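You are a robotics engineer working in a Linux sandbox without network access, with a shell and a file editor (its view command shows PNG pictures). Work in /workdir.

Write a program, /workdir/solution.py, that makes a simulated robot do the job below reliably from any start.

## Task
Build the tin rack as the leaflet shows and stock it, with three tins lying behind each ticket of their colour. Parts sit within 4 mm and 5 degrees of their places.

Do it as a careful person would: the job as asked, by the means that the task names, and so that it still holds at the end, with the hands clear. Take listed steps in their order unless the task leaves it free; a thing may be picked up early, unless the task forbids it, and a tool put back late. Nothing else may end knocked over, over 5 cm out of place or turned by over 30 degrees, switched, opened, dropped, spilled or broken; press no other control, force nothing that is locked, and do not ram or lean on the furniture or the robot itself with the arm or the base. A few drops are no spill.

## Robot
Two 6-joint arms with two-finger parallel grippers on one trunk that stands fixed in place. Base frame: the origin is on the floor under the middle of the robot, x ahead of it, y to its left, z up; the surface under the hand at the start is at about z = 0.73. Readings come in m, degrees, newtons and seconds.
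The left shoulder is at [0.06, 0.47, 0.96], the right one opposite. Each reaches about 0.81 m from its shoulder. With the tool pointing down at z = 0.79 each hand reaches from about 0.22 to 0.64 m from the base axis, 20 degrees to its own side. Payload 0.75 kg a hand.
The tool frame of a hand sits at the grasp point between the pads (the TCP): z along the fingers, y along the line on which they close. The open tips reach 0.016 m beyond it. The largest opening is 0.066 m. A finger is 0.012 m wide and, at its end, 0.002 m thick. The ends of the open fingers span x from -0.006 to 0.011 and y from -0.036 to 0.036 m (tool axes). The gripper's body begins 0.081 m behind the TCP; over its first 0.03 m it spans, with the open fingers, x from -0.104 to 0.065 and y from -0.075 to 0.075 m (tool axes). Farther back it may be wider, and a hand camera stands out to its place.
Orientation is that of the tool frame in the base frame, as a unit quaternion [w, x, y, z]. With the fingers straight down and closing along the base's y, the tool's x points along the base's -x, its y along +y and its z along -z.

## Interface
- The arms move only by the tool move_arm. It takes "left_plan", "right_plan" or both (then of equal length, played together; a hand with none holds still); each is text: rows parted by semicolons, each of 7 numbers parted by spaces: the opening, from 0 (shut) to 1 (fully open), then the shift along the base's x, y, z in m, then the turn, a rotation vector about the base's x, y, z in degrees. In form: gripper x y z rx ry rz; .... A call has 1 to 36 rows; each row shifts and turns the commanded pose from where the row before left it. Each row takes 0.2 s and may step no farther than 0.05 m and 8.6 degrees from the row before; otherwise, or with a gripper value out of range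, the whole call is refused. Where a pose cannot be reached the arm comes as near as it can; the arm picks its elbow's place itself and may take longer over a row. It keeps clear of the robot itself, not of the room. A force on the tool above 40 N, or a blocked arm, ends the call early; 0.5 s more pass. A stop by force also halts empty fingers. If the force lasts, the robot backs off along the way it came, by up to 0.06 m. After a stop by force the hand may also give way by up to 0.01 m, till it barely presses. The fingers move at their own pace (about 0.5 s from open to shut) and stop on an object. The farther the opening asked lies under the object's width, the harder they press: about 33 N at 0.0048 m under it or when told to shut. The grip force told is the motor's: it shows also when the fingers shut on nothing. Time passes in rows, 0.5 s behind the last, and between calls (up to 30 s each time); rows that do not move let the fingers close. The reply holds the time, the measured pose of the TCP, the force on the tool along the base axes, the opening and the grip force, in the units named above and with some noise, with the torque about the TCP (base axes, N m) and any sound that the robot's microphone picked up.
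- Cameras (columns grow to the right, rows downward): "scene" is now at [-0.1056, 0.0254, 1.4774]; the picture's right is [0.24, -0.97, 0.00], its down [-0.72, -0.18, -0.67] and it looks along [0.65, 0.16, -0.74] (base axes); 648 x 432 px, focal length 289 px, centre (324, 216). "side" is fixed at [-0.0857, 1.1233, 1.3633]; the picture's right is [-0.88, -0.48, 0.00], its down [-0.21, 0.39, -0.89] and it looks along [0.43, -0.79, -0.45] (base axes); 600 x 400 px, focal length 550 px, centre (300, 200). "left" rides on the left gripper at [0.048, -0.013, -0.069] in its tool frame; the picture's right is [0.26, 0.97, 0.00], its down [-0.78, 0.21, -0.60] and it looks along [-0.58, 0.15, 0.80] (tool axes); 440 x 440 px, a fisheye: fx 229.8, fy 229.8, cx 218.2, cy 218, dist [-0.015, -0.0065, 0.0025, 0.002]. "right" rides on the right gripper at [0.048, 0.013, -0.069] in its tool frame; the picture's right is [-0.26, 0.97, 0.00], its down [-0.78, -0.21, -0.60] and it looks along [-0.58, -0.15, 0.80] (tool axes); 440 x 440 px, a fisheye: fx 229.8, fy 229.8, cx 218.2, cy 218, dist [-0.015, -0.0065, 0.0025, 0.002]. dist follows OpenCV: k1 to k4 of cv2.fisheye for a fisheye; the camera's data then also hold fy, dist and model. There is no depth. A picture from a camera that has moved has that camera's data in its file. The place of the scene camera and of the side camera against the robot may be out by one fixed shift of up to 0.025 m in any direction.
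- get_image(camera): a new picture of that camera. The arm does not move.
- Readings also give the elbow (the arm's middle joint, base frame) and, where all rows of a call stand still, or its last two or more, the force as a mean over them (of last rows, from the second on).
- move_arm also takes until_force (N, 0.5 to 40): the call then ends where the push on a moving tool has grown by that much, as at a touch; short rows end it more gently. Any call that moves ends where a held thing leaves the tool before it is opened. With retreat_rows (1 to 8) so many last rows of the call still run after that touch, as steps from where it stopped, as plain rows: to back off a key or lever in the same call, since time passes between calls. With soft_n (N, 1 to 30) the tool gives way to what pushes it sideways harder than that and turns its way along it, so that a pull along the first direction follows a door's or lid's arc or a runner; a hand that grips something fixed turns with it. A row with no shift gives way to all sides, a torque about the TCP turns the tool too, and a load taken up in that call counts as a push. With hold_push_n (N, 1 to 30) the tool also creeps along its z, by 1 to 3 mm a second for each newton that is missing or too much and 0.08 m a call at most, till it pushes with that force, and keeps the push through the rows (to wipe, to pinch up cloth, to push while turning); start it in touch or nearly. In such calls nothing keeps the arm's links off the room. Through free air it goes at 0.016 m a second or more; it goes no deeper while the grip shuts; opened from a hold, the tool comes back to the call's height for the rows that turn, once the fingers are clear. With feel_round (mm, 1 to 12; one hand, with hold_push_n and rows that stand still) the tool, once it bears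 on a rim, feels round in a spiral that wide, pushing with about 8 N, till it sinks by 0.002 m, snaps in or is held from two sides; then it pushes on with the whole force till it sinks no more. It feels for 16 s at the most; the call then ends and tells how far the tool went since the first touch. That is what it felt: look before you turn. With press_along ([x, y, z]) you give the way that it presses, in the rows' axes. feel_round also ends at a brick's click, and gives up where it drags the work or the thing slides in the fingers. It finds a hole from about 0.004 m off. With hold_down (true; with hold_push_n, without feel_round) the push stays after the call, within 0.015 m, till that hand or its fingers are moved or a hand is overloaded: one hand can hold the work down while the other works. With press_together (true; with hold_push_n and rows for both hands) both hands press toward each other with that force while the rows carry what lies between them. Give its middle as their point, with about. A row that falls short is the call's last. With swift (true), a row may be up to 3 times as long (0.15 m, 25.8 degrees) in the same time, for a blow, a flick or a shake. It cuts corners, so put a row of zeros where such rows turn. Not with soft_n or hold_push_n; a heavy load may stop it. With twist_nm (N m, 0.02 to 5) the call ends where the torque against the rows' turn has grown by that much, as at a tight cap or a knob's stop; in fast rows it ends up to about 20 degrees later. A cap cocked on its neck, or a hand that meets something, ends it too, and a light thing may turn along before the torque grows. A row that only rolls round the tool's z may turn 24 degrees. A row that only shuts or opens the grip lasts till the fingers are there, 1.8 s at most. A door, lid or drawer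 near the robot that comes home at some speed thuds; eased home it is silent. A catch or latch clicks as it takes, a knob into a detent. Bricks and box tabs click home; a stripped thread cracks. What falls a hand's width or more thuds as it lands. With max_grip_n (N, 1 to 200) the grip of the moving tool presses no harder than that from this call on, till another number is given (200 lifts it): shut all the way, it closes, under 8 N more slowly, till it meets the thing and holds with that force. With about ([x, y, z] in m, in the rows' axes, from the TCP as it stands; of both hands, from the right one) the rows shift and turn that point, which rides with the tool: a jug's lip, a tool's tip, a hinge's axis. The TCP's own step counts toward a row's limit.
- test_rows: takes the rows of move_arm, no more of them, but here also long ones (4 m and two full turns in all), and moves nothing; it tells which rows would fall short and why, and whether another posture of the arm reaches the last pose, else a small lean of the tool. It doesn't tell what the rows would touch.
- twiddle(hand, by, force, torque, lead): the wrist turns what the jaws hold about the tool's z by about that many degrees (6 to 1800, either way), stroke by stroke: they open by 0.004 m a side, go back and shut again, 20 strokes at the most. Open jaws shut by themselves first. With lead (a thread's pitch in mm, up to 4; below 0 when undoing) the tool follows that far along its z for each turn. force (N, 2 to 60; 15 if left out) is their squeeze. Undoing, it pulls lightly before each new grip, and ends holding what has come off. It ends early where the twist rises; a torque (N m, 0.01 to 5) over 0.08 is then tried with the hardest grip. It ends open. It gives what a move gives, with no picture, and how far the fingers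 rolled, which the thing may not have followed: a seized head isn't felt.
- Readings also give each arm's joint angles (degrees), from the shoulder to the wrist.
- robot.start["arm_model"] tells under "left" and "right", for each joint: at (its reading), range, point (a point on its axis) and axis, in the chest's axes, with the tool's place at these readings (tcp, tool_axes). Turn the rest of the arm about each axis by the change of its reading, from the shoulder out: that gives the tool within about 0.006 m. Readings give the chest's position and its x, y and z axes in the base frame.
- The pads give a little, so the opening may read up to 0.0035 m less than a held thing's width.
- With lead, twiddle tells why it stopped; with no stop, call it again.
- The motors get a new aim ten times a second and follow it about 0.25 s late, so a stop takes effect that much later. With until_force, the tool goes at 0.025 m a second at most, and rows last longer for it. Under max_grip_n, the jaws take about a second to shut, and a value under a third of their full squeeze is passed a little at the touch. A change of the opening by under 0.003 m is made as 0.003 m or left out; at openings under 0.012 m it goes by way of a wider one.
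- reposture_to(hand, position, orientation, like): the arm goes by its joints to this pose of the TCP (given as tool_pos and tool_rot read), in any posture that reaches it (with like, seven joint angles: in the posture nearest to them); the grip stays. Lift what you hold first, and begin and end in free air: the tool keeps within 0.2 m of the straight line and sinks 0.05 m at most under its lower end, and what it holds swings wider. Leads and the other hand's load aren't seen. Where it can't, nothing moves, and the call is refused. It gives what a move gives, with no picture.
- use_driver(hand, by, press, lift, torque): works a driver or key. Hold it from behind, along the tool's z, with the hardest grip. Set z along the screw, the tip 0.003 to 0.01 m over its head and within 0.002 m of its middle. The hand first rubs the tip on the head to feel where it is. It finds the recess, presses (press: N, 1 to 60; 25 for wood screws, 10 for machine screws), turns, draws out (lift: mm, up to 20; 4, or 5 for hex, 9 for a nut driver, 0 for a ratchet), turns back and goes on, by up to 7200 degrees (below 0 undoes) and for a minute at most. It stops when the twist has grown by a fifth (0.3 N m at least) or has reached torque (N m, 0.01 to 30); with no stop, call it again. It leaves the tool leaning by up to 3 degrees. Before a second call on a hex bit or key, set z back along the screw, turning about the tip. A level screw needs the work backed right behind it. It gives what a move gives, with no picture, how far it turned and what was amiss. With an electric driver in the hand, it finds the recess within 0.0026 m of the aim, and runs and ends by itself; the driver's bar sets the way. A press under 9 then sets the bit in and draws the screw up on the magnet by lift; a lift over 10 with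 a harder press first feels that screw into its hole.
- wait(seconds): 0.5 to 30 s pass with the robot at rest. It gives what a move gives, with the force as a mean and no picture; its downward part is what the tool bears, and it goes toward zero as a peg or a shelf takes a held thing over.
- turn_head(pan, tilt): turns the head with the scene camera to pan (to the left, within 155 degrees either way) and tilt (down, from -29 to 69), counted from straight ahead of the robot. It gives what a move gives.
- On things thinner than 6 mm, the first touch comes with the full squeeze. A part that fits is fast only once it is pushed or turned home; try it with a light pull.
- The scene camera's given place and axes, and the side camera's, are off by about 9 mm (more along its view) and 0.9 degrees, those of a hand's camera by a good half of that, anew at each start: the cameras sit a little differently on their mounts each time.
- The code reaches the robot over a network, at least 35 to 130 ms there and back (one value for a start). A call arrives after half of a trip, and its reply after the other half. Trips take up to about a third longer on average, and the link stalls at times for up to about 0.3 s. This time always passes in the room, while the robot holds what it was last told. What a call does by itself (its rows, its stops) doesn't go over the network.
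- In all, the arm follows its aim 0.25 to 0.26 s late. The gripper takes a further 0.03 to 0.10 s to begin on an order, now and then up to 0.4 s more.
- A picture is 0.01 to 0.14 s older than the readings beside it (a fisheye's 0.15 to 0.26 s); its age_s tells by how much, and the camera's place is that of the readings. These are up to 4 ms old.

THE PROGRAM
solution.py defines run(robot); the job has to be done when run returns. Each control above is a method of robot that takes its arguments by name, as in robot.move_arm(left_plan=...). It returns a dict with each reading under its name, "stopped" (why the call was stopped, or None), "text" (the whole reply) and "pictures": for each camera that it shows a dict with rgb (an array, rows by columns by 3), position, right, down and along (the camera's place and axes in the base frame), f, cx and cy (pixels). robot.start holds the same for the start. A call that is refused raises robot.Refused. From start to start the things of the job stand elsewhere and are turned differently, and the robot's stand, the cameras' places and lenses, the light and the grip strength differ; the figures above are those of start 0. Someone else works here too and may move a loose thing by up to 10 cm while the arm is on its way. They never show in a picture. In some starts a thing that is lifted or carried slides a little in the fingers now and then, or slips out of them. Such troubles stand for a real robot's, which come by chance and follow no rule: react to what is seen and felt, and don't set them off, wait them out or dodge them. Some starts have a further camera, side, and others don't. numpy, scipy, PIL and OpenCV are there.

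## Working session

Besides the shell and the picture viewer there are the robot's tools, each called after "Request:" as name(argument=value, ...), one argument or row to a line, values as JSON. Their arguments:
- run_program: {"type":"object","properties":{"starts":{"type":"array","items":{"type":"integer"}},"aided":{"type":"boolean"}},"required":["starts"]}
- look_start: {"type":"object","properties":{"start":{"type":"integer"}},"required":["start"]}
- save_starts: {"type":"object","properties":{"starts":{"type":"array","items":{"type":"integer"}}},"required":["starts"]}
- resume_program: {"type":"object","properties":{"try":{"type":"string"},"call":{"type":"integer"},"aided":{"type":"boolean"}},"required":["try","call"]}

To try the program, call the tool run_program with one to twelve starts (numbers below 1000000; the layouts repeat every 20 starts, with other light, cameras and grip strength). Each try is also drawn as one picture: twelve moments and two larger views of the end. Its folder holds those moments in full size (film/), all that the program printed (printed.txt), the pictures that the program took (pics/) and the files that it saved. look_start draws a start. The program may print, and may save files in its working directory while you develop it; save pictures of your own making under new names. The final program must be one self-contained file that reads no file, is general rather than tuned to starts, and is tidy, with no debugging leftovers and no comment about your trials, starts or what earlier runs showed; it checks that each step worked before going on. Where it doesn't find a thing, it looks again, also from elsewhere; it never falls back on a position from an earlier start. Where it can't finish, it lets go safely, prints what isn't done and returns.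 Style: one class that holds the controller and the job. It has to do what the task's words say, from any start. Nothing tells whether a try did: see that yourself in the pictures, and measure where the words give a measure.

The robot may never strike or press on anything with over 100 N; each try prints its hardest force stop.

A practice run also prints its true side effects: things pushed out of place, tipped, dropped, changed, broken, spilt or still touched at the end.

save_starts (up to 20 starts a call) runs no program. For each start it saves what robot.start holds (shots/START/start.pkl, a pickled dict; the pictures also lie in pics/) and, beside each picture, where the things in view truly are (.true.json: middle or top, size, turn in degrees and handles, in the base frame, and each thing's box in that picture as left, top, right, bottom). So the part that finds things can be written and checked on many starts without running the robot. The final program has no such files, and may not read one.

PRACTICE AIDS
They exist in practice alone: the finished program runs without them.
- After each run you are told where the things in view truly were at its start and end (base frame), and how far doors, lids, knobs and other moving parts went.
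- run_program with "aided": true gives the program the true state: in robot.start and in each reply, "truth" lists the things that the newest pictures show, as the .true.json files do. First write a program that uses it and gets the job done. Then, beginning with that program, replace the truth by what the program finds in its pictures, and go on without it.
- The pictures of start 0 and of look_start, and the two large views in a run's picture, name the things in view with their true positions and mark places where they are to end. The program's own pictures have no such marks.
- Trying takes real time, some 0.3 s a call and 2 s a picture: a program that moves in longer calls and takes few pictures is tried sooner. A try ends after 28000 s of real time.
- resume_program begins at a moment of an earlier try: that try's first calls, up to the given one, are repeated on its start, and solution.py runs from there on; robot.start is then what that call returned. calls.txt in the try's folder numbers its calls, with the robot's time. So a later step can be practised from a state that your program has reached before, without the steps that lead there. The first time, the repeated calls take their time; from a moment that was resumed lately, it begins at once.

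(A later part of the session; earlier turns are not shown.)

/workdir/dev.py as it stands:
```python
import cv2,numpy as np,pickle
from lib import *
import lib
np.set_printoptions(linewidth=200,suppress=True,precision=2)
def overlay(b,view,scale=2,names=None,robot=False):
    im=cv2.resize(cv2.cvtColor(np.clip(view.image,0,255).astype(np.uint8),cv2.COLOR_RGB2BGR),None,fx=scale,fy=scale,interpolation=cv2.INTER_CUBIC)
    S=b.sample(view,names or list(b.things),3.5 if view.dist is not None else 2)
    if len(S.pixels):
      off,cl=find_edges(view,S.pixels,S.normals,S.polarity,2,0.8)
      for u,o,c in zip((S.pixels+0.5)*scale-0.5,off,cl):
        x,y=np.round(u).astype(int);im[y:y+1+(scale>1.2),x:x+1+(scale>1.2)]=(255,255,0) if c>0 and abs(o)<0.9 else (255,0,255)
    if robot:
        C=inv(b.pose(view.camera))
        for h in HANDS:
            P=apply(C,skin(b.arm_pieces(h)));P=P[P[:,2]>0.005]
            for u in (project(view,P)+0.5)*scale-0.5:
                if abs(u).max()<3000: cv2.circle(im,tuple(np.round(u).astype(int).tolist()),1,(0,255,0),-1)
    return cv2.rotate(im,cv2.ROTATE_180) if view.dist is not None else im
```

```bash
cd /workdir && cat src/50_look.py
```

```text
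    # ------------------------------------------------------------ looking

    def take_picture(self, camera):
        picture = self.robot.get_image(camera=camera)["pictures"][camera]
        if camera == "scene":
            self.head = camera_pose(picture)
        return make_view(picture, camera + " camera")

    def screens(self, camera):
        """All that can hide something from a camera."""
        own_lens = camera.replace("camera", "lens")
        pieces = self.thing_pieces() + self.arm_pieces("left") + self.arm_pieces("right")
        screens = solids([piece for piece in pieces if piece[0] != own_lens])
        robot = 8 * MM if camera == "scene camera" else 1.5 * MM
        growth = {"finger": robot, "base": -0.4 * MM, "leaflet": 5 * MM}
        screens.growth = np.array([growth.get(name, 0.6 * MM if name in self.things else 3 * robot)
                                   for name in screens.names])
        return screens

    def in_sight(self, eye, name, points, screens):
        """Which points of a thing, given in the base frame, nothing hides from the eye."""
        if not len(points):
            return np.zeros(0, bool)
        low, high = np.minimum(points.min(0), eye), np.maximum(points.max(0), eye)
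        near = ((screens.low + NEAR / 2 < high) & (screens.high - NEAR / 2 > low)).all(1) | (screens.names == name)
        growth = np.where(screens.names == name, -0.4 * MM, screens.growth)
        return ~hidden(eye, points, screens.planes[near], growth[near])

    def sample(self, view, names, step):
        """The things' visible edge points, and how their pixels move with the filter's states."""
        camera, screens = self.pose(view.camera), self.screens(view.camera)
        to_camera, camera_moves = inv(camera), self.sensitivity(view.camera)
        rows = []
        for number, name in enumerate(names):
            T = self.pose(name)
            points, normals, polarity, groups = edge_samples(view, self.things[name].shape, to_camera @ T, step)
            keep = self.in_sight(camera[:3, 3], name, apply(T, points), screens)
            points = apply(T, points[keep])
            local = apply(to_camera, points)
            pixels = project(view, local)
            slope = np.stack([(project(view, local + 1e-5 * axis) - pixels) / 1e-5 for axis in camera[:3, :3]], -1)
            motion = np.concatenate([slope, np.cross(points[:, None], slope)], -1)
            rows.append((pixels, normals[keep], polarity[keep], groups[keep] + 1000 * number,
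                         np.linalg.norm(local, axis=1), motion @ (self.sensitivity(name) - camera_moves)))
        fields = ("pixels", "normals", "polarity", "groups", "distance", "motion")
        return SimpleNamespace(**{field: np.concatenate(column) for field, column in zip(fields, zip(*rows))})

    def fit_roughly(self, view, names, memory):
        """Searches the likely changes of the estimate for the one that lays most edges on the picture's."""
        change = np.zeros(len(self.covariance))
        found = self.sample(view, names, 9)
        if len(found.pixels) < 6:
            return change
        values, vectors = np.linalg.eigh(self.covariance)
        root = vectors * np.sqrt(np.maximum(values, 0))
        moves = (found.motion @ root).reshape(-1, len(change)) / np.sqrt(len(found.pixels))
        power, modes = np.linalg.eigh(moves.T @ moves)
        blur = min(np.sqrt(power.sum()) / 2.2, 9)
        if blur < 0.6:
            return change
        count = min(10, np.sum(power > 0.1))
        basis, best, scatter = root @ modes[:, -count:], np.zeros(count), np.eye(count) * 1.2
        for level in [b for b in (8, 5, 3, 2) if b < 1.3 * blur] + [1.2]:
            pick = self.random.permutation(len(found.pixels))[:300]
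            maps, directions = edge_maps(view, level), direction_index(found.normals[pick])
            slope, origin = (found.motion[pick] @ basis).reshape(-1, count), best
            for _ in range(3 if level == 1.2 else 2):
                tries = best + self.random.standard_normal((1200, count)) @ scatter.T
                pixels = found.pixels[pick] + ((tries - origin) @ slope.T).reshape(len(tries), -1, 2)
                scores = maps[(directions, *pixel_index(view, pixels))].mean(1) - 0.004 * (tries ** 2).sum(1)
                elite = tries[np.argsort(-scores)[:40]]
                best = elite.mean(0)
                scatter = np.linalg.cholesky(1.5 * np.atleast_2d(np.cov(elite.T)) + 1e-3 * np.eye(count))
            change = basis @ best
            self.correct(memory, change)
            if level > 2:
                found = self.sample(view, names, 9)
                if len(found.pixels) < 6:
                    break
        return change

    def fit_finely(self, view, names, memory, change):
        """An iterated Kalman update by the edges found near the expected ones."""
        size = len(change)
        for reaches in (((4, 1.8), (3, 1.3)), ((2, 1.0), (2, 0.8), (2, 0.8))):
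            found, origin = self.sample(view, names, 5), change
            if not len(found.pixels):
                return change, self.covariance, {name: (0, 0.0) for name in names}
            slope = np.einsum("ni,nij->nj", found.normals, found.motion)
            groups, member = np.unique(found.groups, return_inverse=True)
            members = np.equal.outer(np.arange(len(groups)), member).astype(float)
            shared = members @ (0.25 ** 2 + (0.3 * MM * view.focal / found.distance) ** 2) / members.sum(1)
            for reach, width in reaches:
                pixels = found.pixels + found.motion @ (change - origin)
                offsets, clear = find_edges(view, pixels, found.normals, found.polarity, reach, width)
                weights = 3 * clear / (1 + (offsets / (0.7 * width)) ** 2) ** 2
                rows = np.c_[slope, offsets + slope @ change]
                sums = members @ (rows * weights[:, None])
                normal = (rows.T * weights) @ rows - (sums.T / (members @ weights + 1 / shared)) @ sums
                covariance = np.linalg.solve(np.eye(size) + self.covariance @ normal[:-1, :-1], self.covariance)
                change = covariance @ normal[:-1, -1]
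            self.correct(memory, change)
        hits, owner = (clear > 0) & (abs(offsets) < 0.9), found.groups // 1000
        matches = {name: (int(np.sum(owner == k)), hits[owner == k].sum() / max(np.sum(owner == k), 1))
                   for k, name in enumerate(names)}
        return change, (covariance + covariance.T) / 2, matches

    def fit(self, view, names):
        """Corrects the estimate by those things that match the picture; tells each one's match."""
        memory = self.remember()
        change = self.fit_roughly(view, names, memory)
        change, covariance, matches = self.fit_finely(view, names, memory, change)
        good = [name for name in names if matches[name][0] >= 6 and matches[name][1] >= GOOD_MATCH]
        if good and any(matches[name][0] >= 12 for name in names if name not in good):
            change, covariance, _ = self.fit_finely(view, good, memory, change)
        if sum(matches[name][0] for name in good) >= 12:
            self.covariance = covariance
        else:
            self.correct(memory, 0 * change)
        return matches

    def read_colours(self, view, name):
        """The share of a tin's or ticket's visible label that has each colour."""
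        camera = self.pose(view.camera)
        points = apply(self.pose(name), self.things[name].shape.spots)
        index = pixel_index(view, project(view, apply(inv(camera), points)))
        keep = view.usable[index] & self.in_sight(camera[:3, 3], name, points, self.screens(view.camera))
        if keep.sum() < 3:
            return dict.fromkeys(LANES, 0.0)
        maps = colour_maps(view.image[index][None, keep], np.array([160.0, 123, 76]))
        return {colour: float(maps[colour].mean()) for colour in LANES}

    def look(self, camera, *single):
        """Takes a picture and corrects the estimate by it; the named things are fitted one by one."""
        view = self.views[camera] = self.take_picture(camera)
        self.study(view, single)
        return view

    def study(self, view, single=()):
        """Fits the base and each tray with what stands on it, the plainest to see first."""
        to_camera = inv(self.pose(view.camera))
        held = [arm.held for arm in self.arms.values()]
        families, sizes = {}, {}
        for name, thing in self.things.items():
            if name in (*single, *held, "leaflet") or thing.doubtful:
                continue
            T = to_camera @ self.pose(name)
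            if view.dist is None or np.linalg.norm(T[:3, 3]) < 0.48:
                root = self.frames[name].parent or name
                size = len(edge_samples(view, thing.shape, T, 9)[0])
                if size:
                    families.setdefault(root, []).append(name)
                    sizes[root] = sizes.get(root, 0) + size * (3 if name == "base" else 1)
        view.matches = {}
        for root in sorted(families, key=sizes.get, reverse=True):
            view.matches.update(self.fit(view, families[root]))
        for name in single:
            view.matches.update(self.fit(view, [name]))
        for name, (count, share) in view.matches.items():
            thing = self.things[name]
            if thing.kind in ("tin", "ticket") and count >= 6 and share >= GOOD_MATCH:
                for colour, amount in self.read_colours(view, name).items():
                    thing.votes[colour] += amount

    def search_table(self, view, members, xs, ys, yaws):
        """The place on the table where a group of (shape, pose) shows its colours best, and how well."""
        camera = self.pose(view.camera)
        ground = np.array(cuboid(np.linspace(0.3, 0.7, 20), np.linspace(-0.4, 0.4, 30), [TABLE]))
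        red, green, blue = view.image[pixel_index(view, project(view, apply(inv(camera), ground)))].T
        wooden = (red > 1.05 * green) & (green > 1.1 * blue) & (green > 0.68 * red)
        if wooden.sum() < 30:
            return None, 0.0
        maps = colour_maps(view.image, np.median(np.c_[red, green, blue][wooden], 0))
        screens = solids([("", shape, T) for shape, T in members])
        eye = camera[:3, 3] - (np.mean(xs), np.mean(ys), TABLE)
        patches = {}
        for shape, T in members:
            points = apply(T, shape.spots)
            covered = hidden(eye, points, screens.planes, np.full(len(screens.planes), -0.4 * MM))
            for point, colour in zip(points[~covered], np.array(shape.colours)[~covered]):
                patches.setdefault((id(shape), colour), []).append(point)
        places = np.array(cuboid(xs, ys, [TABLE]))
        best = (None, 0.0)
        for yaw in yaws:
            scores = []
            for (_, colour), points in patches.items():
                turned = apply(turn(2, yaw * DEG), points[::len(points) // 48 + 1])
                index = pixel_index(view, project(view, apply(inv(camera), places[:, None] + turned)))
                scores.append((maps[colour] * view.usable)[index].mean(1) + 0.1)
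            scores = np.exp(np.average(np.log(scores), 0, [min(len(p), 48) for p in patches.values()])) - 0.1
            if scores.max() > best[1]:
                best = (shift(*places[scores.argmax()]) @ turn(2, yaw * DEG), scores.max())
        return best

    def find_on_table(self, view, name):
        """Searches the table for the base, a tray with what it holds, or the leaflet behind the base."""
        members = [(SHAPES[name], np.eye(4))] + [(SHAPES[kind], T) for kind, T in KIT.get(name, ())]
        xs = np.arange(0.33, 0.72, 0.015)
        if name == "leaflet":
            xs = self.pose("base")[0, 3] + np.arange(0.13, 0.4, 0.015)
        close = np.arange(-0.018, 0.019, 0.004)
        best = (None, 0.0)
        for ys in np.split(np.arange(-40, 40) * 0.015, 4):
            T, score = self.search_table(view, members, xs, ys, range(-24, 25, 8))
            if score > 0.2:
                yaws = np.arctan2(T[1, 0], T[0, 0]) / DEG + np.arange(-8, 9, 2)
                best = max(best, self.search_table(view, members, T[0, 3] + close, T[1, 3] + close, yaws),
                           key=lambda found: found[1])
        return best

    def tie_to_scene_camera(self, name):
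        """Gives a thing found in the scene picture that camera's error, along its line of sight."""
        T, eye = self.pose(name), self.pose("scene camera")[:3, 3]
        ray = T[:3, 3] - eye
        onto_table = np.eye(3) - np.outer(ray / ray[2], (0, 0, 1))
        moves = (adjoint(shift(*-T[:3, 3])) @ self.sensitivity("scene camera"))[:3]
        F, start = np.eye(len(self.covariance)), self.frames[name].index.start
        F[start:start + 3] += T[:3, :3].T @ onto_table @ moves
        self.covariance = F @ self.covariance @ F.T

    def find_kit(self):
        """Finds the base, the trays and the leaflet with the scene camera, turning the head if need be."""
        for head in (None, (0, 50), (20, 45), (-20, 45)):
            if head:
                self.take_reply(self.robot.turn_head(pan=head[0], tilt=head[1]))
            view = self.take_picture("scene")
            for name in ("base", *KIT, "leaflet"):
                if name in self.things or (name != "base" and "base" not in self.things):
                    continue
                T, score = self.find_on_table(view, name)
                if score > 0.4:
                    self.add_thing(name, name, None, T, spread((5, 5, 0.2), (0.03, 0.03, 1.5)))
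                    self.tie_to_scene_camera(name)
                    for kind, local in KIT.get(name, ()):
                        self.add_thing(f"{kind} {len(self.things)}", kind, name, local,
                                       spread((1.0, 0.6, 0.3), (0.3, 0.2, 0.5)))
            if all(name in self.things for name in ("base", *KIT, "leaflet")):
                self.study(view)
                return
        if not all(name in self.things for name in ("base", *KIT)):
            raise RuntimeError("the base or a tray is not to be seen")
```

```bash
cd /workdir && cat src/60_motion.py src/70_plan.py
```

```text
    # ------------------------------------------------------------ moving

    def solve(self, hand, tool):
        """The true joint angles that put the tool at a pose."""
        return inverse(self.arms[hand].shoulder, tool @ inv(self.frames[hand].local))[0]

    def strain(self, hand, joints):
        """A cost for coming near the joints' limits; infinite beyond them."""
        angles = joints - self.arms[hand].error
        room = np.minimum(angles - JOINT_LOW, JOINT_HIGH - angles) / DEG
        room[..., 2] = np.minimum(room[..., 2], joints[..., 2] / DEG - 20)
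        cost = (np.maximum(1 - room / (10, 5, 20, 30, 20, 25), 0) ** 2).sum(-1)
        return np.where(room.min(-1) > 0, cost, np.inf)

    def lag_causes(self, hand, angles, direction):
        """For each joint, the size of each of the causes that make it trail its command."""
        arm, load = self.arms[hand], np.zeros(6)
        if arm.held:
            shape = self.things[arm.held].shape
            middle = apply(self.frames[arm.held].local, np.array(shape.middle) * MM)
            load = shape.weight * rise(arm.shoulder, angles, middle)
        lever = rise(arm.shoulder, angles, (0, 0, -0.11))
        return np.c_[np.ones(6), lever, load, direction, direction * abs(lever)]

    def command(self, hand, angles, direction):
        """The pose to ask for so that joints which turn in these directions get to the angles."""
        arm = self.arms[hand]
        return forward(arm.shoulder, angles + np.sum(arm.lag * self.lag_causes(hand, angles, direction), 1))

    def learn_lag(self, hand, causes, miss, trusted):
        """A step of recursive least squares for the trusted joints."""
        arm = self.arms[hand]
        gain = np.einsum("jab,jb->ja", arm.lag_doubt, causes) * trusted[:, None]
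        total = np.sum(gain * causes, 1, keepdims=True) + STICK_SLIP ** 2
        arm.lag = arm.lag + gain / total * np.clip(miss, -DEG, DEG)[:, None]
        arm.lag_doubt = arm.lag_doubt - gain[:, None] * (gain / total)[:, :, None] + np.diag(LAG_DOUBT ** 2) / 300

    def set_aim(self, hand, tool):
        """Goes to a pose by the robot's own means, after which the commanded pose is known exactly."""
        quaternion = np.roll(Rotation.from_matrix(tool[:3, :3]).as_quat(), 1)
        self.take_reply(self.robot.reposture_to(hand=hand, position=tool[:3, 3].tolist(),
                                                orientation=quaternion.tolist()))
        self.arms[hand].aim = tool

    def send(self, hand, aims):
        """Sends commanded poses as rows, rounded as the robot rounds them; tells whether all of them ran."""
        arm, rows, units = self.arms[hand], [], spread(1000, 1)
        for aim in aims:
            step = difference(arm.aim, aim) / units
            for left in range(int(max(np.linalg.norm(step[:3]) / 0.049, np.linalg.norm(step[3:]) / 8.5)) + 1, 0, -1):
                step = difference(arm.aim, aim) / units / left
                step = np.r_[step[:3].round(4), step[3:].round(2)]
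                rows.append(" ".join(f"{value:.4f}" for value in (arm.opening / FULL_GAP, *step)))
                arm.aim = moved(arm.aim, step * units)
        for first in range(0, len(rows), 36):
            self.take_reply(self.robot.move_arm(**{hand + "_plan": ";".join(rows[first:first + 36])}))
            if self.reply["stopped"]:
                self.set_aim(hand, self.command(hand, arm.angles, np.zeros(6)))
                return False
        return True

    def drive(self, hand, path, pace=1.0, touching=False):
        """Follows a path of true joint angles, leading each joint by what it will trail."""
        arm = self.arms[hand]
        path = np.vstack([self.joints(hand), *path]) - arm.error
        tools = forward(arm.shoulder, path)
        steps = np.array([difference(a, b) for a, b in zip(tools, tools[1:])])
        effort = np.max([np.linalg.norm(steps[:, :3], axis=1) / 0.036, np.linalg.norm(steps[:, 3:], axis=1) / (7 * DEG),
                         abs(np.diff(path, axis=0)).max(1) / (7 * DEG)], axis=0) / pace
        effort = np.r_[0, np.cumsum(effort + 1e-6)]
        speeds = np.r_[0.5, np.ones(int(effort[-1])), 0.55, 0.25]
        marks = np.cumsum(speeds) / speeds.sum() * effort[-1]
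        goals = np.stack([np.interp(marks, effort, path[:, j]) for j in range(6)], 1)
        aims, reached, run = [], path[0], np.zeros(6)
        for goal in goals:
            moving = abs(goal - reached) > 0.1 * DEG
            run = np.where(moving, goal - reached + run * (run * (goal - reached) > 0), run)
            reached = np.where(moving, goal, reached)
            aims.append(self.command(hand, goal, np.sign(run)))
        done = self.send(hand, aims + aims[-1:])
        miss = goals[-1] - arm.angles
        if done and not touching:
            self.learn_lag(hand, self.lag_causes(hand, goals[-1], np.sign(run)), miss, abs(run) > 0.5 * DEG)
        return done and abs(miss).max() < 3 * DEG

    def line(self, hand, start, *poses):
        """The joint angles along straight lines from a start through the poses."""
        path = []
        for before, after in zip((start, *poses), poses):
            count = int(np.linalg.norm(difference(before, after) / spread(6, 3))) + 1
            path += [self.solve(hand, blend(before, after, k / count)) for k in range(1, count + 1)]
        return path

    def glide(self, hand, *poses, pace=0.6, touching=False):
        return self.drive(hand, self.line(hand, self.pose(hand), *poses), pace, touching)

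    def press(self, hand, tool, *onward):
        """Goes to a pose and on through others, pushing straight down: each joint is asked beyond by what it gives."""
        arm = self.arms[hand]
        path = self.line(hand, self.pose(hand), tool)
        lever = rise(arm.shoulder, path[-1], PAD)
        push = -PUSH * LAG[:, 2] * lever / (LAG[:, 2] @ lever ** 2)
        path += [joints + push for joints in path[-1:] + self.line(hand, tool, *onward)]
        return self.drive(hand, path, 0.06 if onward else 0.2, touching=True)

    def grip(self, hand, gap):
        self.arms[hand].opening = min(gap, FULL_GAP)
        self.send(hand, [self.arms[hand].aim])

    def obstacles(self, hand, without=(), other_arm=True):
        pieces = self.thing_pieces((self.arms[hand].held, *without)) + [("room", ROOM, np.eye(4))]
        return solids(pieces + (self.arm_pieces(OTHER[hand]) if other_arm else []))

    def moving_skin(self, hand, gap):
        """The points of a hand and of what it holds, in the tool's frame."""
        pieces, held = self.hand_pieces(hand, np.eye(4), gap), self.arms[hand].held
        if held:
            pieces.append((held, self.things[held].shape, self.frames[held].local))
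        return skin(pieces)

    def room_at(self, hand, joints, points, obstacles):
        frames = links(self.arms[hand].shoulder, joints)
        return min(clearance(apply(frames[5], points), obstacles),
                   clearance(apply(frames[2], FOREARM_LINK.skin), obstacles))

    def find_path(self, hand, goal):
        """Joint angles from here to the goal that keep clear of everything, or None."""
        arm, start = self.arms[hand], self.joints(hand)
        points, obstacles = self.moving_skin(hand, max(arm.gap, arm.opening)), self.obstacles(hand)
        known = {}

        def room(q):
            if q.tobytes() not in known:
                reachable = q is start or q is goal or np.isfinite(self.strain(hand, q))
                known[q.tobytes()] = self.room_at(hand, q, points, obstacles) if reachable else -np.inf
            return known[q.tobytes()]

        def between(a, b):
            count = int(abs((b - a) * (2, 2, 1.5, 1, 1, 1)).max() / (5 * DEG)) + 1
            return [a + (b - a) * k / count for k in range(1, count)] + [b]

        def ways_out(end):
            """Poses above or behind an end, reached without coming nearer to anything."""
            tool = forward(arm.shoulder, end)
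            poses = [raised(tool, up) @ shift(z=-back) for up, back in ((0.04, 0), (0.09, 0), (0, 0.05), (0.05, 0.08))]
            ways = [inverse(arm.shoulder, T)[0] for T in poses] + [
                end + np.array([0, -a, b, 0, a - b, 0]) * DEG for a, b in ((8, 0), (16, 4), (28, 14), (45, 35))]
            least = min(22 * MM, room(end) - 2.5 * MM)
            return [end] + [q for q in ways if all(room(via) > least for via in between(end, q))]

        def free(route):
            """Between its ways out, a route gains room as it leaves either of them."""
            vias = [q for a, b in zip(route[1:-2], route[2:-1]) for q in between(a, b)]
            return all(room(vias[k]) > min(22 * MM, *(room(end) - 1.5 * MM + 0.06 * np.linalg.norm(vias[k] - end)
                                                      for end in (route[1], route[-2])))
                       for k in self.random.permutation(len(vias)))

        routes = [(start, a, b, goal) for a, b in product(ways_out(start), ways_out(goal))]
        for k in self.random.integers(len(routes), size=150):
            middle = (start + goal) / 2 + ((0, -15, 5, 0, 0, 0) + self.random.standard_normal(6) * 18) * DEG
            routes.append((start, routes[k][1], middle, routes[k][2], goal))
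        routes.sort(key=lambda route: np.linalg.norm(np.diff(route, axis=0) * (2, 2, 2, 1, 1, 0.6), axis=1).sum())
        route = next(filter(free, routes), None)
        return route and [q for a, b in zip(route, route[1:]) for q in between(a, b)]

    def travel(self, hand, tool, opening=None, make_way=True):
        """Goes to a pose round all obstacles; the other hand makes way if it is free to."""
        arm, other = self.arms[hand], OTHER[hand]
        if opening is not None:
            arm.opening = opening
        goal = self.solve(hand, tool)
        may_park = make_way and not self.arms[other].held
        if may_park and self.room_at(hand, goal, self.moving_skin(hand, arm.opening),
                                     solids(self.arm_pieces(other))) < NEAR:
            self.park(other)
        path = self.find_path(hand, goal)
        if path is None and may_park and self.park(other):
            path = self.find_path(hand, goal)
        return path is not None and self.drive(hand, path, 0.85 if arm.held else 1.0)

    def rest_pose(self, hand):
        side = np.sign(self.arms[hand].shoulder[1])
        return hand_pose((0.36, 0.52 * side, 1.02), 10 * side)

    def park(self, hand):
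        tool = self.rest_pose(hand)
        there = np.linalg.norm(difference(tool, self.pose(hand)) / spread(30, 10)) < 1
        return there or self.travel(hand, tool, make_way=False)

    def viewpoint(self, hand, target, azimuth, elevation, distance, aim):
        """The tool pose whose camera sees a point from that way, `aim` degrees off the fingers' line."""
        R = hand_pose((0, 0, 0), azimuth, 90 - elevation - aim)
        sight = R[:3, :3] @ (-np.sin(aim * DEG), 0, np.cos(aim * DEG))
        return shift(*(target - distance * sight - R[:3, :3] @ self.arms[hand].mount[:3, 3])) @ R

    def visit(self, hand, target, wishes, make_way=True):
        """Takes the camera to the first of the wished (azimuth, elevation, distance, aim) that it can reach."""
        points, obstacles = self.moving_skin(hand, FULL_GAP), self.obstacles(hand, other_arm=not make_way)
        for wish in wishes:
            tool = self.viewpoint(hand, target, *wish)
            joints = self.solve(hand, tool)
            if (self.strain(hand, joints) < 0.6 and self.room_at(hand, joints, points, obstacles) >= NEAR
                    and self.travel(hand, tool, FULL_GAP, make_way)):
                return True
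        return False

    def survey(self):
        """Finds everything, then lets each hand look at the base and its tray from several sides."""
        for hand in HANDS:
            self.set_aim(hand, self.rest_pose(hand))
        self.find_kit()
        for hand in HANDS:
            side = np.sign(self.arms[hand].shoulder[1])
            tray = max(KIT, key=lambda name: side * self.pose(name)[1, 3])
            for name, azimuth, elevation, distance in (("base", -45, 55, 0.3), ("base", -100, 45, 0.24),
                                                       ("base", 0, 45, 0.24), (tray, -5, 50, 0.27),
                                                       (tray, 70, 65, 0.27)):
                wishes = [(side * (azimuth + turn_by), elevation + tilt, distance + back, 22)
                          for back in (0, 0.04, 0.08) for tilt in (0, -10, 10) for turn_by in (0, -15, 15, -30, 30)]
                if self.visit(hand, self.pose(name)[:3, 3], wishes):
                    self.look(hand)

    # ------------------------------------------------------------ planning

    def rate(self, hand, name, ways, grasps, height, opening):
        """The cost of each grasp of a thing, by the best of the (pose, roll, cost) ways; and that way's number."""
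        poses, rolls, costs = map(np.array, zip(*ways))
        tools = poses[:, None] @ rolled(grasps[None], rolls[:, None])
        stations = (tools, approach(tools), raised(tools, height))
        costs = costs[:, None] + np.max([self.strain(hand, self.solve(hand, T)) for T in stations], 0)
        obstacles = self.obstacles(hand, (name,), other_arm=False)
        pieces = self.hand_pieces(hand, np.eye(4), opening)
        slack = 2.5 * MM * (len(grasps) == 1)
        parts = ((skin(pieces[:2]), 1.5 * MM - slack, 5 * MM), (skin(pieces[2:]), 6 * MM - slack, 18 * MM))
        best, choice = np.full(len(grasps), np.inf), np.zeros(len(grasps), int)
        columns = np.arange(len(grasps))
        for rows in np.argsort(costs, 0):
            total = costs[rows, columns]
            for points, least, ample in parts:
                tried = total < best
                if tried.any():
                    room = clearance(apply(tools[rows, columns][tried], points), obstacles)
                    total[tried] += np.where(room > least, np.maximum((ample - room) / (ample - least), 0) ** 2, np.inf)
            choice, best = np.where(total < best, rows, choice), np.minimum(total, best)
        return best, choice

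    def pick_ways(self, name):
        return [(self.pose(name), roll, cost) for roll, cost in self.things[name].shape.rolls.items()]

    def pick_costs(self, hand, name):
        shape, grasps = self.things[name].shape, self.grasps[self.things[name].kind]
        costs, choice = self.rate(hand, name, self.pick_ways(name), grasps.poses, shape.lift * MM, shape.opening * MM)
        return costs + grasps.costs, choice

    def place_ways(self, name, seat):
        """A part has one pose in the rack; a tin is let go a little behind its place, turned any way."""
        T = self.pose("base") @ seat
        if self.things[name].kind != "tin":
            return [(T, 0, 0.0)]
        return [(T @ at(0, back, ramp_top(back) - ramp_top(0) + height) @ turn(0, roll * DEG), 0,
                 cost + height / 12 + abs(back - 20) / 30)
                for back in (-4, 4, 12, 20, 28) for height in (2, 8, 16, 24)
                for roll, cost in SHAPES["tin"].rolls.items() if roll >= -10]

    def place_costs(self, hand, name, seat, grasps):
        shape = self.things[name].shape
        return self.rate(hand, name, self.place_ways(name, seat), grasps, (shape.ledges[0] + 30) * MM,
                         (shape.width + RELEASE) * MM)

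    def costs_to_go(self, name, seat, handovers):
        """For each hand and grasp, the cost of getting the thing into its seat with so many handovers at most."""
        grasps = self.grasps[self.things[name].kind]
        costs = {hand: self.place_costs(hand, name, seat, grasps.poses)[0] + grasps.costs for hand in HANDS}
        for _ in range(handovers):
            costs = {hand: np.minimum(costs[hand], HANDOVER + np.where(grasps.apart, costs[OTHER[hand]] + grasps.costs,
                                                                       np.inf).min(1)) for hand in HANDS}
        return costs

    def match_up(self, names, seats):
        """The cheapest pairing of like things with seats, as (cost, name, seat), the cheapest to pick first."""
        picks = [{hand: self.pick_costs(hand, name)[0] for hand in HANDS} for name in names]
        onward = [self.costs_to_go(names[0], seat, 2) for seat in seats]
        costs = np.array([[min(1e3, *((pick[hand] + rest[hand]).min() for hand in HANDS)) for rest in onward]
                          for pick in picks])
        pairs = sorted(zip(*linear_sum_assignment(costs)), key=lambda pair: min(map(np.min, picks[pair[0]].values())))
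        return [(costs[i, j], names[i], j) for i, j in pairs]

    def meetings(self, giver, grasp):
        """Poses of the held thing at which the other hand can take it by a grasp, the easiest first."""
        taker, name = OTHER[giver], self.arms[giver].held
        own = inv(self.frames[name].local)
        poses = shift(*self.random.uniform((0.32, -0.12, 0.88), (0.48, 0.12, 1.02), (20000, 3)).T)
        poses[:, :3, :3] = Rotation.from_quat(self.random.standard_normal((len(poses), 4))).as_matrix()
        costs = 3 * poses[:, 2, 3]
        for hand, G in ((giver, own), (taker, grasp)):
            joints = self.solve(hand, poses @ G)
            costs += self.strain(hand, joints) + self.strain(hand, self.solve(hand, poses @ G @ shift(z=-BACK_OFF)))
            costs += 0.4 * (poses @ G)[:, 2, 2] + 0.04 * ((joints - self.joints(hand)) ** 2).sum(1)
        opening = self.things[name].shape.opening * MM
        room = self.obstacles(giver, other_arm=False)
        for k in np.argsort(costs)[:min(25, np.isfinite(costs).sum())]:
            giving, taking = ([self.arm_pieces(hand, self.solve(hand, poses[k] @ G @ shift(z=-back)), opening)
                               for back in (0, BACK_OFF)] for hand, G in ((giver, own), (taker, grasp)))
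            points = skin([*giving[0], *giving[1], *taking[0], *taking[1], (name, self.things[name].shape, poses[k])])
            if (clearance(points, room) >= NEAR and clearance(skin(sum(giving, [])), solids(sum(taking, []))) > 3 * MM
                    and clearance(skin(giving[0][4:]), solids(taking[0][4:])) >= NEAR):
                yield poses[k]
```

```bash
cd /workdir && cat src/80_job.py src/x_dev.py src/x_full.py; cat lg.sh; cat show.py
```

```text
    # ------------------------------------------------------------ handling

    def holder(self, name):
        return next((hand for hand, arm in self.arms.items() if arm.held == name), None)

    def feels(self, hand, name):
        """Whether the gap between the shut fingers is that of the thing."""
        width = self.things[name].shape.width
        return max(width - 4.5, 0.25) < self.arms[hand].gap / MM < width + 2.5

    def pads_on(self, hand, name):
        return apply(inv(self.pose(name)) @ self.pose(hand), PAD)

    def sees(self, camera, name):
        """Looks at a thing; false if it should show plainly and does not."""
        count, share = self.look(camera, name).matches[name]
        return count < 12 or share >= 0.25

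    def take(self, hand, name, grasp, roll, waiting, symmetry=np.eye(4)):
        """Goes to a thing by way of a waiting pose, looks, and shuts the fingers on it."""
        shape, hold = self.things[name].shape, symmetry @ rolled(grasp, roll)
        if not self.travel(hand, waiting(self.pose(name) @ hold), shape.opening * MM):
            return False
        if not self.sees(hand, name):
            self.things[name].doubtful = True
            return False
        tool = self.pose(name) @ hold
        if self.glide(hand, blend(waiting(tool), tool, 0.3), tool, pace=0.5):
            self.grip(hand, 0)
            if self.feels(hand, name):
                self.hang(name, hand, symmetry)
                pads = apply(grasp, PAD)
                self.assume(name, inv(grasp), spread(0.3, 0.6), (1, 3, 5), pads)
                self.loosen(name, spread((0.6, 0, 0.6), (0, 0.6, 0)), pads)
                self.arms[hand].held = name
                self.things[name].grasp = grasp
                return True
        self.grip(hand, shape.opening * MM)
        self.glide(hand, waiting(tool))
        return False

    def pick(self, name, seat):
        """Lifts a thing by the hand and the grasp that get it to its seat most easily."""
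        onward = self.costs_to_go(name, seat, 2)
        rated = {hand: self.pick_costs(hand, name) for hand in HANDS}
        hand = min(HANDS, key=lambda hand: np.min(rated[hand][0] + onward[hand]))
        costs = rated[hand][0] + onward[hand]
        if not np.isfinite(costs.min()):
            raise RuntimeError(f"no hand can bring the {self.things[name].kind} to its place")
        grasp = self.grasps[self.things[name].kind].poses[costs.argmin()]
        roll = self.pick_ways(name)[rated[hand][1][costs.argmin()]][1]
        if self.take(hand, name, grasp, roll, approach):
            self.glide(hand, raised(self.pose(hand), self.things[name].shape.lift * MM), touching=True)

    def hand_over(self, giver, name, costs):
        """Passes the held thing to the other hand, which takes it by the cheapest grasp that can be met."""
        taker, shape, grasps = OTHER[giver], self.things[name].shape, self.grasps[self.things[name].kind]
        for k in np.argsort(costs)[:min(12, np.isfinite(costs).sum())]:
            for meeting in self.meetings(giver, shape.turnover @ grasps.poses[k]):
                if not self.travel(giver, meeting @ inv(self.frames[name].local)):
                    return
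                self.loosen(name, SLIDE, self.pads_on(giver, name))
                if not self.sees(giver, name):
                    return
                if self.take(taker, name, grasps.poses[k], 0, lambda T: T @ shift(z=-BACK_OFF), shape.turnover):
                    self.arms[giver].held = None
                    self.grip(giver, shape.opening * MM)
                    self.glide(giver, self.pose(giver) @ shift(z=-BACK_OFF))
                    self.loosen(name, spread((1, 0, 1), (0, 1, 0)), self.pads_on(taker, name))
                    self.look(giver, name)
                return
        raise RuntimeError(f"the hands cannot pass the {self.things[name].kind} between them")

    def watch(self, hand, name, stations):
        """Puts the free hand where its camera best sees the base and the other hand's load at the first station."""
        other, shape = OTHER[hand], self.things[name].shape
        working = [self.solve(other, tool) for tool in stations]
        pieces = sum((self.arm_pieces(other, joints, FULL_GAP) for joints in working), [])
        pieces += [(name, shape, tool @ self.frames[name].local) for tool in stations]
        obstacles = solids(pieces + self.thing_pieces() + [("room", ROOM, np.eye(4))])
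        target = apply(stations[0] @ self.frames[name].local, np.array(shape.middle) * MM)
        points, angles = self.moving_skin(hand, FULL_GAP), {side: arm.angles for side, arm in self.arms.items()}
        self.arms[other].angles = working[0] - self.arms[other].error
        views = []
        for wish in cuboid(range(-180, 180, 20), (12, 25, 40), (0.15, 0.2, 0.26, 0.33)):
            tool = self.viewpoint(hand, target, *wish, 18)
            joints = self.solve(hand, tool)
            if self.strain(hand, joints) < 0.6 and self.room_at(hand, joints, points, obstacles) >= NEAR:
                self.arms[hand].angles = joints - self.arms[hand].error
                owners = self.sample(self.views[hand], [name, "base"], 9).groups // 1000
                views.append((np.sum(owners == 0) * np.sqrt(min(np.sum(owners == 1), 120)), tool))
        for side, arm in self.arms.items():
            arm.angles = angles[side]
        views.sort(key=lambda view: -view[0])
        return any(self.travel(hand, tool, FULL_GAP, False) for score, tool in views[:4] if score > 0)

    def offset(self, name, seat):
        """How far a thing is from a seat, as a shift and a turn in the base's axes."""
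        return difference(seat, inv(self.pose("base")) @ self.pose(name))

    def above(self, name, way, height, x=0.0, y=0.0):
        """The tool's pose when the held thing is so many mm above and beside a pose on the base."""
        return self.pose("base") @ shift(x * MM, y * MM, height * MM) @ way @ inv(self.frames[name].local)

    def inspect(self, name, cameras):
        """Looks how a held thing lies in the fingers now."""
        hand = self.holder(name)
        self.loosen(name, SLIDE, self.pads_on(hand, name))
        return all([self.sees(camera, name) for camera in cameras]) and self.feels(hand, name)

    def lower(self, hand, name, way, ledges, cameras):
        """Presses the held thing down past the ledges, circling where it catches; tells whether it is down."""
        caught = 0
        while caught < 4:
            height = self.offset(name, way)[2] / MM
            level = min(height, max([0] + [ledge for ledge in ledges if ledge < height + 2.5]))
            if level == 0 and self.things[name].kind == "tin":
                self.glide(hand, self.above(name, way, 0), pace=0.3, touching=True)
            else:
                circle = [self.above(name, way, level, (0.5 + caught) * np.cos(angle), (0.5 + caught) * np.sin(angle))
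                          for angle in np.arange(9) * np.pi / 3 if caught]
                self.press(hand, self.above(name, way, level), *circle)
            self.loosen("base", spread((0.7, 0.7, 0), (0, 0, 0.2)))
            reached = self.offset(name, way)[2] / MM
            if reached < 2.5 + 3.5 * (self.things[name].kind == "tin"):
                return True
            caught = caught + 1 if reached > level - 3 else 0
            if caught and not self.inspect(name, cameras):
                return False
        return False

    def place(self, hand, name, seat, way):
        """Lowers the held thing to a pose on the base, under both hands' cameras, and lets go."""
        shape, other = self.things[name].shape, OTHER[hand]
        drop = ramp_top(seat[0, 3] / MM) - ramp_top(way[0, 3] / MM) + (way[2, 3] - seat[2, 3]) / MM
        ledges = [ledge - drop for ledge in shape.ledges]
        if not (self.travel(hand, self.above(name, way, ledges[0] + 30)) and self.inspect(name, [hand])):
            return
        stations = [self.above(name, way, height) for height in (ledges[0] + 8, 0, ledges[0] + 30)]
        cameras = [other, hand] if self.watch(other, name, stations + [approach(stations[1])]) else [hand]
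        if not (self.glide(hand, *(self.above(name, way, ledges[0] + height) for height in (22, 10)), pace=0.4)
                and self.inspect(name, cameras)):
            return
        if not self.lower(hand, name, way, ledges, cameras):
            self.glide(hand, raised(self.pose(hand), (ledges[0] + 20) * MM - self.offset(name, way)[2]), touching=True)
            return
        self.let_go(hand, name)
        if self.things[name].kind == "tin":
            self.assume(name, seat, spread((1.5, 3, 1), (0, 1, 1.5)))
        else:
            self.loosen(name, spread(1.5, 1))
        for camera in cameras:
            self.look(camera, name)

    def let_go(self, hand, name):
        shape, tool = self.things[name].shape, self.pose(hand)
        self.hang(name, "base")
        self.arms[hand].held = None
        self.glide(hand, tool, touching=True)
        self.grip(hand, (shape.width + RELEASE) * MM)
        self.glide(hand, approach(tool))

    def carry_on(self, hand, name, seat):
        """Seats the held thing, or passes it to the other hand if that is the better one for it."""
        grasps = self.grasps[self.things[name].kind]
        own, choice = self.place_costs(hand, name, seat, inv(self.frames[name].local)[None])
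        index = np.argmin([np.linalg.norm(difference(G, inv(self.frames[name].local)) / spread(10, 10))
                           for G in grasps.poses])
        costs = np.where(grasps.apart[index], self.costs_to_go(name, seat, 1)[OTHER[hand]] + grasps.costs, np.inf)
        if own[0] + grasps.costs[index] > HANDOVER + costs.min() + 0.5:
            self.hand_over(hand, name, costs)
        elif np.isfinite(own[0]):
            self.place(hand, name, seat, inv(self.pose("base")) @ self.place_ways(name, seat)[choice[0]][0])
        else:
            raise RuntimeError(f"the {self.things[name].kind} is held so that it cannot be seated")

    def sits(self, name, seat):
        offset = abs(self.offset(name, seat))
        return (offset < spread(3.5, 4)).all()

    def bring(self, name, seat):
        """Takes a thing through whatever steps it still needs until it is seen in its seat."""
        for _ in range(8):
            hand = self.holder(name)
            if hand and not self.feels(hand, name):
                raise RuntimeError(f"the {self.things[name].kind} slipped out")
            elif hand:
                self.carry_on(hand, name, seat)
            elif self.things[name].doubtful:
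                raise RuntimeError(f"the {self.things[name].kind} is not where it was")
            elif self.sits(name, seat):
                self.seated[name] = seat
                return
            else:
                self.pick(name, seat)
        raise RuntimeError(f"the {self.things[name].kind} would not go into its place")

    # ------------------------------------------------------------ the job

    def fill(self, kind, places, colour=None):
        """Brings things of a kind and colour to those of the places that are still empty."""
        while True:
            empty = [seat for seat in places if not any(np.allclose(seat, T) for T in self.seated.values())]
            if not empty:
                return
            names = [name for name, thing in self.things.items() if thing.kind == kind and name not in self.seated
                     and colour in (None, self.colour(name))]
            if not names:
                raise RuntimeError(f"no {kind} is left for an empty place")
            _, name, number = self.match_up(names, empty)[0]
            self.bring(name, empty[number])

    def work(self):
        for kind in ("ramp", "divider", "header"):
            self.fill(kind, seats(kind))
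        for colour, seat in reversed(list(zip(LANES, seats("ticket")))):
            self.fill("ticket", [seat], colour)
        for row in range(3):
            for colour in LANES:
                self.fill("tin", [tin_seat(colour, row)], colour)
        for hand in HANDS:
            self.park(hand)


# ---- development only
import pickle, time, copy, os
np.set_printoptions(linewidth=200, suppress=True, precision=1)
STATE = ('covariance', 'frames', 'arms', 'things', 'seated', 'head', 'random')
fmt = lambda d: '%s%s' % (d[:3] * 1e3, d[3:] / DEG)


class Counted:
    def __init__(s, robot, n=0):
        s.r = robot; s.start = robot.start; s.Refused = robot.Refused; s.n = n
    def __getattr__(s, k):
        f = getattr(s.r, k)
        def g(**kw):
            s.n += 1
            return f(**kw)
        return g


class Dev(RackBuilder):
    def __init__(s, robot):
        super().__init__(Counted(robot)); s.moves = []; s.pics = 0; s.t0 = time.process_time(); s.out = open('dev.txt', 'w', buffering=1)
    def say(s, *a):
        print('[%d %.0f]' % (s.robot.n, s.reply['t']), *a, file=s.out)
    def state(s):
        d = {k: getattr(s, k) for k in STATE}
        d['things'] = {n: SimpleNamespace(**{**vars(t), 'shape': None}) for n, t in s.things.items()}
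        d['views'] = {n: SimpleNamespace(camera=v.camera, focal=v.focal, centre=v.centre, dist=v.dist) for n, v in s.views.items()}
        d['reply'] = {k: v for k, v in s.reply.items() if k != 'pictures'}
        return d
    def restore(s, d):
        for k, v in copy.deepcopy(d).items(): setattr(s, k, v)
        for t in s.things.values(): t.shape = SHAPES[t.kind]
        for n, v in getattr(s, 'views', {}).items():
            s.views[n] = make_view(dict(rgb=np.zeros((440, 440, 3) if v.dist is not None else (432, 648, 3)), cx=v.centre[0], cy=v.centre[1], dist=v.dist, f=v.focal), v.camera)
    def mark(s, tag):
        pickle.dump(s.state(), open('state_%d.pkl' % s.robot.n, 'wb')); s.say('MARK', tag)
    def take_picture(s, camera):
        r = s.robot.get_image(camera=camera); s.picture = r['pictures'][camera]; s.truth = r.get('truth')
        real = s.robot; s.robot = SimpleNamespace(get_image=lambda camera: r)
        v = super().take_picture(camera); s.robot = real
        return v
    def study(s, view, single=()):
        s.pics += 1; before = copy.deepcopy(s.state()); C = s.pose(view.camera); t = time.process_time()
        old = {n: s.frames[n].local for n in (*single, 'base')}
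        super().study(view, single)
        pickle.dump(dict(before=before, after=s.state(), picture=s.picture, camera=view.camera, single=single, matches=view.matches, call=s.robot.n, truth=s.truth), open('look_%d.pkl' % s.robot.n, 'wb'))
        f = lambda d: '%s%s' % (d[:3] * 1e3, d[3:] / DEG)
        s.say('look', view.camera.split()[0], '%.1fs' % (time.process_time() - t), 'cam', f(difference(C, s.pose(view.camera))),
              ' '.join('%s:%d/%.2f' % (n.replace(' ', ''), c, m) for n, (c, m) in view.matches.items() if c >= 25 and (m < 0.5 or n == 'base') or n in single),
              *[n + f(to_step(inv(old[n]) @ s.frames[n].local)) for n in old if abs(to_step(inv(old[n]) @ s.frames[n].local)).max() > 6e-4], 'off ' + fmt(s.offset(*s.way)) if s.way else '')
    def take_reply(s, r):
        super().take_reply(r)
        extra = [l for l in r['text'].split('\n') if l.split(':')[0] not in r and l.strip()]
        if r['stopped'] or extra: s.say('TEXT', r['stopped'], extra)
    def drive(s, hand, path, pace=1.0, touching=False):
        a = s.arms[hand]; q0 = a.angles; lag = a.lag; goal = path[-1] - a.error
        ok = super().drive(hand, path, pace, touching)
        e = difference(forward(a.shoulder, goal), forward(a.shoulder, a.angles))
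        s.moves.append(dict(hand=hand, q0=q0, path=np.array(path) - a.error, cmd=inverse(a.shoulder, a.aim)[0], q=a.angles, lag=lag, local=s.frames[a.held].local if a.held else None, shoulder=a.shoulder, touching=touching, held=a.held, pace=pace, force=s.reply[hand + '_contact_force'], call=s.robot.n))
        s.say(hand[0], 'touch' if touching else 'move', (s.pose(hand)[:3, 3] * 1e3).round().astype(int), 'err', e[:3] * 1e3, e[3:] / DEG, 'F', np.array(s.reply[hand + '_contact_force']), 'gap %.1f' % (a.gap * 1e3), '' if ok else 'FAILED', 'off ' + fmt(s.offset(*s.way)) if s.way and a.held else '')
        return ok
    def describe(s, G):
        p = apply(G, PAD) * 1e3
        return 'u%.1f y%.1f z%.1f p%.1f%s' % (*p, np.degrees(np.arctan2(G[0, 2], -G[2, 2])), 'f' if G[1, 1] < 0 else '')
    def take(s, hand, name, grasp, roll, *a):
        s.say('TAKE', hand, name, s.describe(grasp), 'roll', roll); ok = super().take(hand, name, grasp, roll, *a)
        s.say('took' if ok else 'MISSED', 'gap %.1f force %.0f' % (s.arms[hand].gap * 1e3, s.reply[hand + '_finger_force']), s.describe(inv(s.frames[name].local)) if ok else ''); return ok
    def place(s, hand, name, seat, way):
        s.say('PLACE', hand, name, s.describe(inv(s.frames[name].local))); s.way = (name, way); r = super().place(hand, name, seat, way); s.way = None; return r
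    way = None
    def bring(s, name, seat):
        s.mark('bring %s to y=%d' % (name, seat[1, 3] * 1e3)); t = s.reply['t']
        try: super().bring(name, seat)
        finally: s.say('DONE' if name in s.seated else 'NOT DONE', name, fmt(s.offset(name, seat)), '%.0fs' % (s.reply['t'] - t))
    def finish(s):
        pickle.dump(s.moves, open('moves.pkl', 'wb')); s.mark('end')
        print('cpu %.0f pics %d' % (time.process_time() - s.t0, s.pics))


def run(robot):
    b = Dev(robot)
    try:
        b.survey()
        b.work()
        print('all done')
    except RuntimeError as e:
        print('gave up:', e); b.say('GAVE UP', e)
        for c in ('left', 'right', 'scene'): b.look(c)
    finally:
        b.finish()
#!/bin/bash
# lg.sh RUN from to : compact log
awk -v a=$2 -v b=$3 '{n=substr($1,2)+0} n>=a && n<=b' runs/$1/dev.txt | sed -E 's/ +/ /g; s/\[ /[/g; s/ \]/]/g; s/ [0-9.]+s cam/ cam/; s/-0\. /0 /g; s/-0\.\]/0]/g; s/\. / /g; s/\.\]/]/g; s/(tin|partstray|tinstray)[0-9]*:[0-9]+\/[0-9.]+ ([a-z])/\2/g' | cut -c1-${4:-220}
"""show.py RUN out.png scale call...  : overlays of looks (suffix b = state before)"""
import sys,glob
from dev import *
from truth import load
def builder(state):
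    b=RackBuilder.__new__(Dev)
    Dev.restore(b,state);b.out=sys.stdout;b.robot=SimpleNamespace(n=0)
    return b
def get(run,call):
    d=pickle.load(open('runs/%s/look_%d.pkl'%(run,call),'rb'));return d,make_view(d['picture'],d['camera'])
def tile(ims,cols):
    h=max(i.shape[0] for i in ims);w=max(i.shape[1] for i in ims)
    ims=[np.pad(i,((0,h-i.shape[0]),(0,w-i.shape[1]),(0,0))) for i in ims]
    ims+=[np.zeros_like(ims[0])]*(-len(ims)%cols)
    return np.vstack([np.hstack(ims[i:i+cols]) for i in range(0,len(ims),cols)])
if __name__=='__main__':
    run,scale=sys.argv[1],float(sys.argv[2]);ims=[]
    for c in sys.argv[3:]:
        raw=c.endswith('r');rob=c.endswith('g')
        d,v=get(run,int(c.rstrip('brg')));b=builder(d['before' if c.endswith('b') else 'after'])
        if raw:
            im=cv2.resize(cv2.cvtColor(d['picture']['rgb'],cv2.COLOR_RGB2BGR),None,fx=scale,fy=scale,interpolation=cv2.INTER_CUBIC)
            if v.dist is not None: im=cv2.rotate(im,cv2.ROTATE_180)
        else: im=overlay(b,v,scale,robot=rob)
        im=np.ascontiguousarray(im);cv2.putText(im,c+' '+d['camera'][0],(3,18),0,0.6,(255,255,255),2);ims.append(im)
    cv2.imwrite('v/s.png',tile(ims,max(1,min(len(ims),int(1800/ims[0].shape[1])))))
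```

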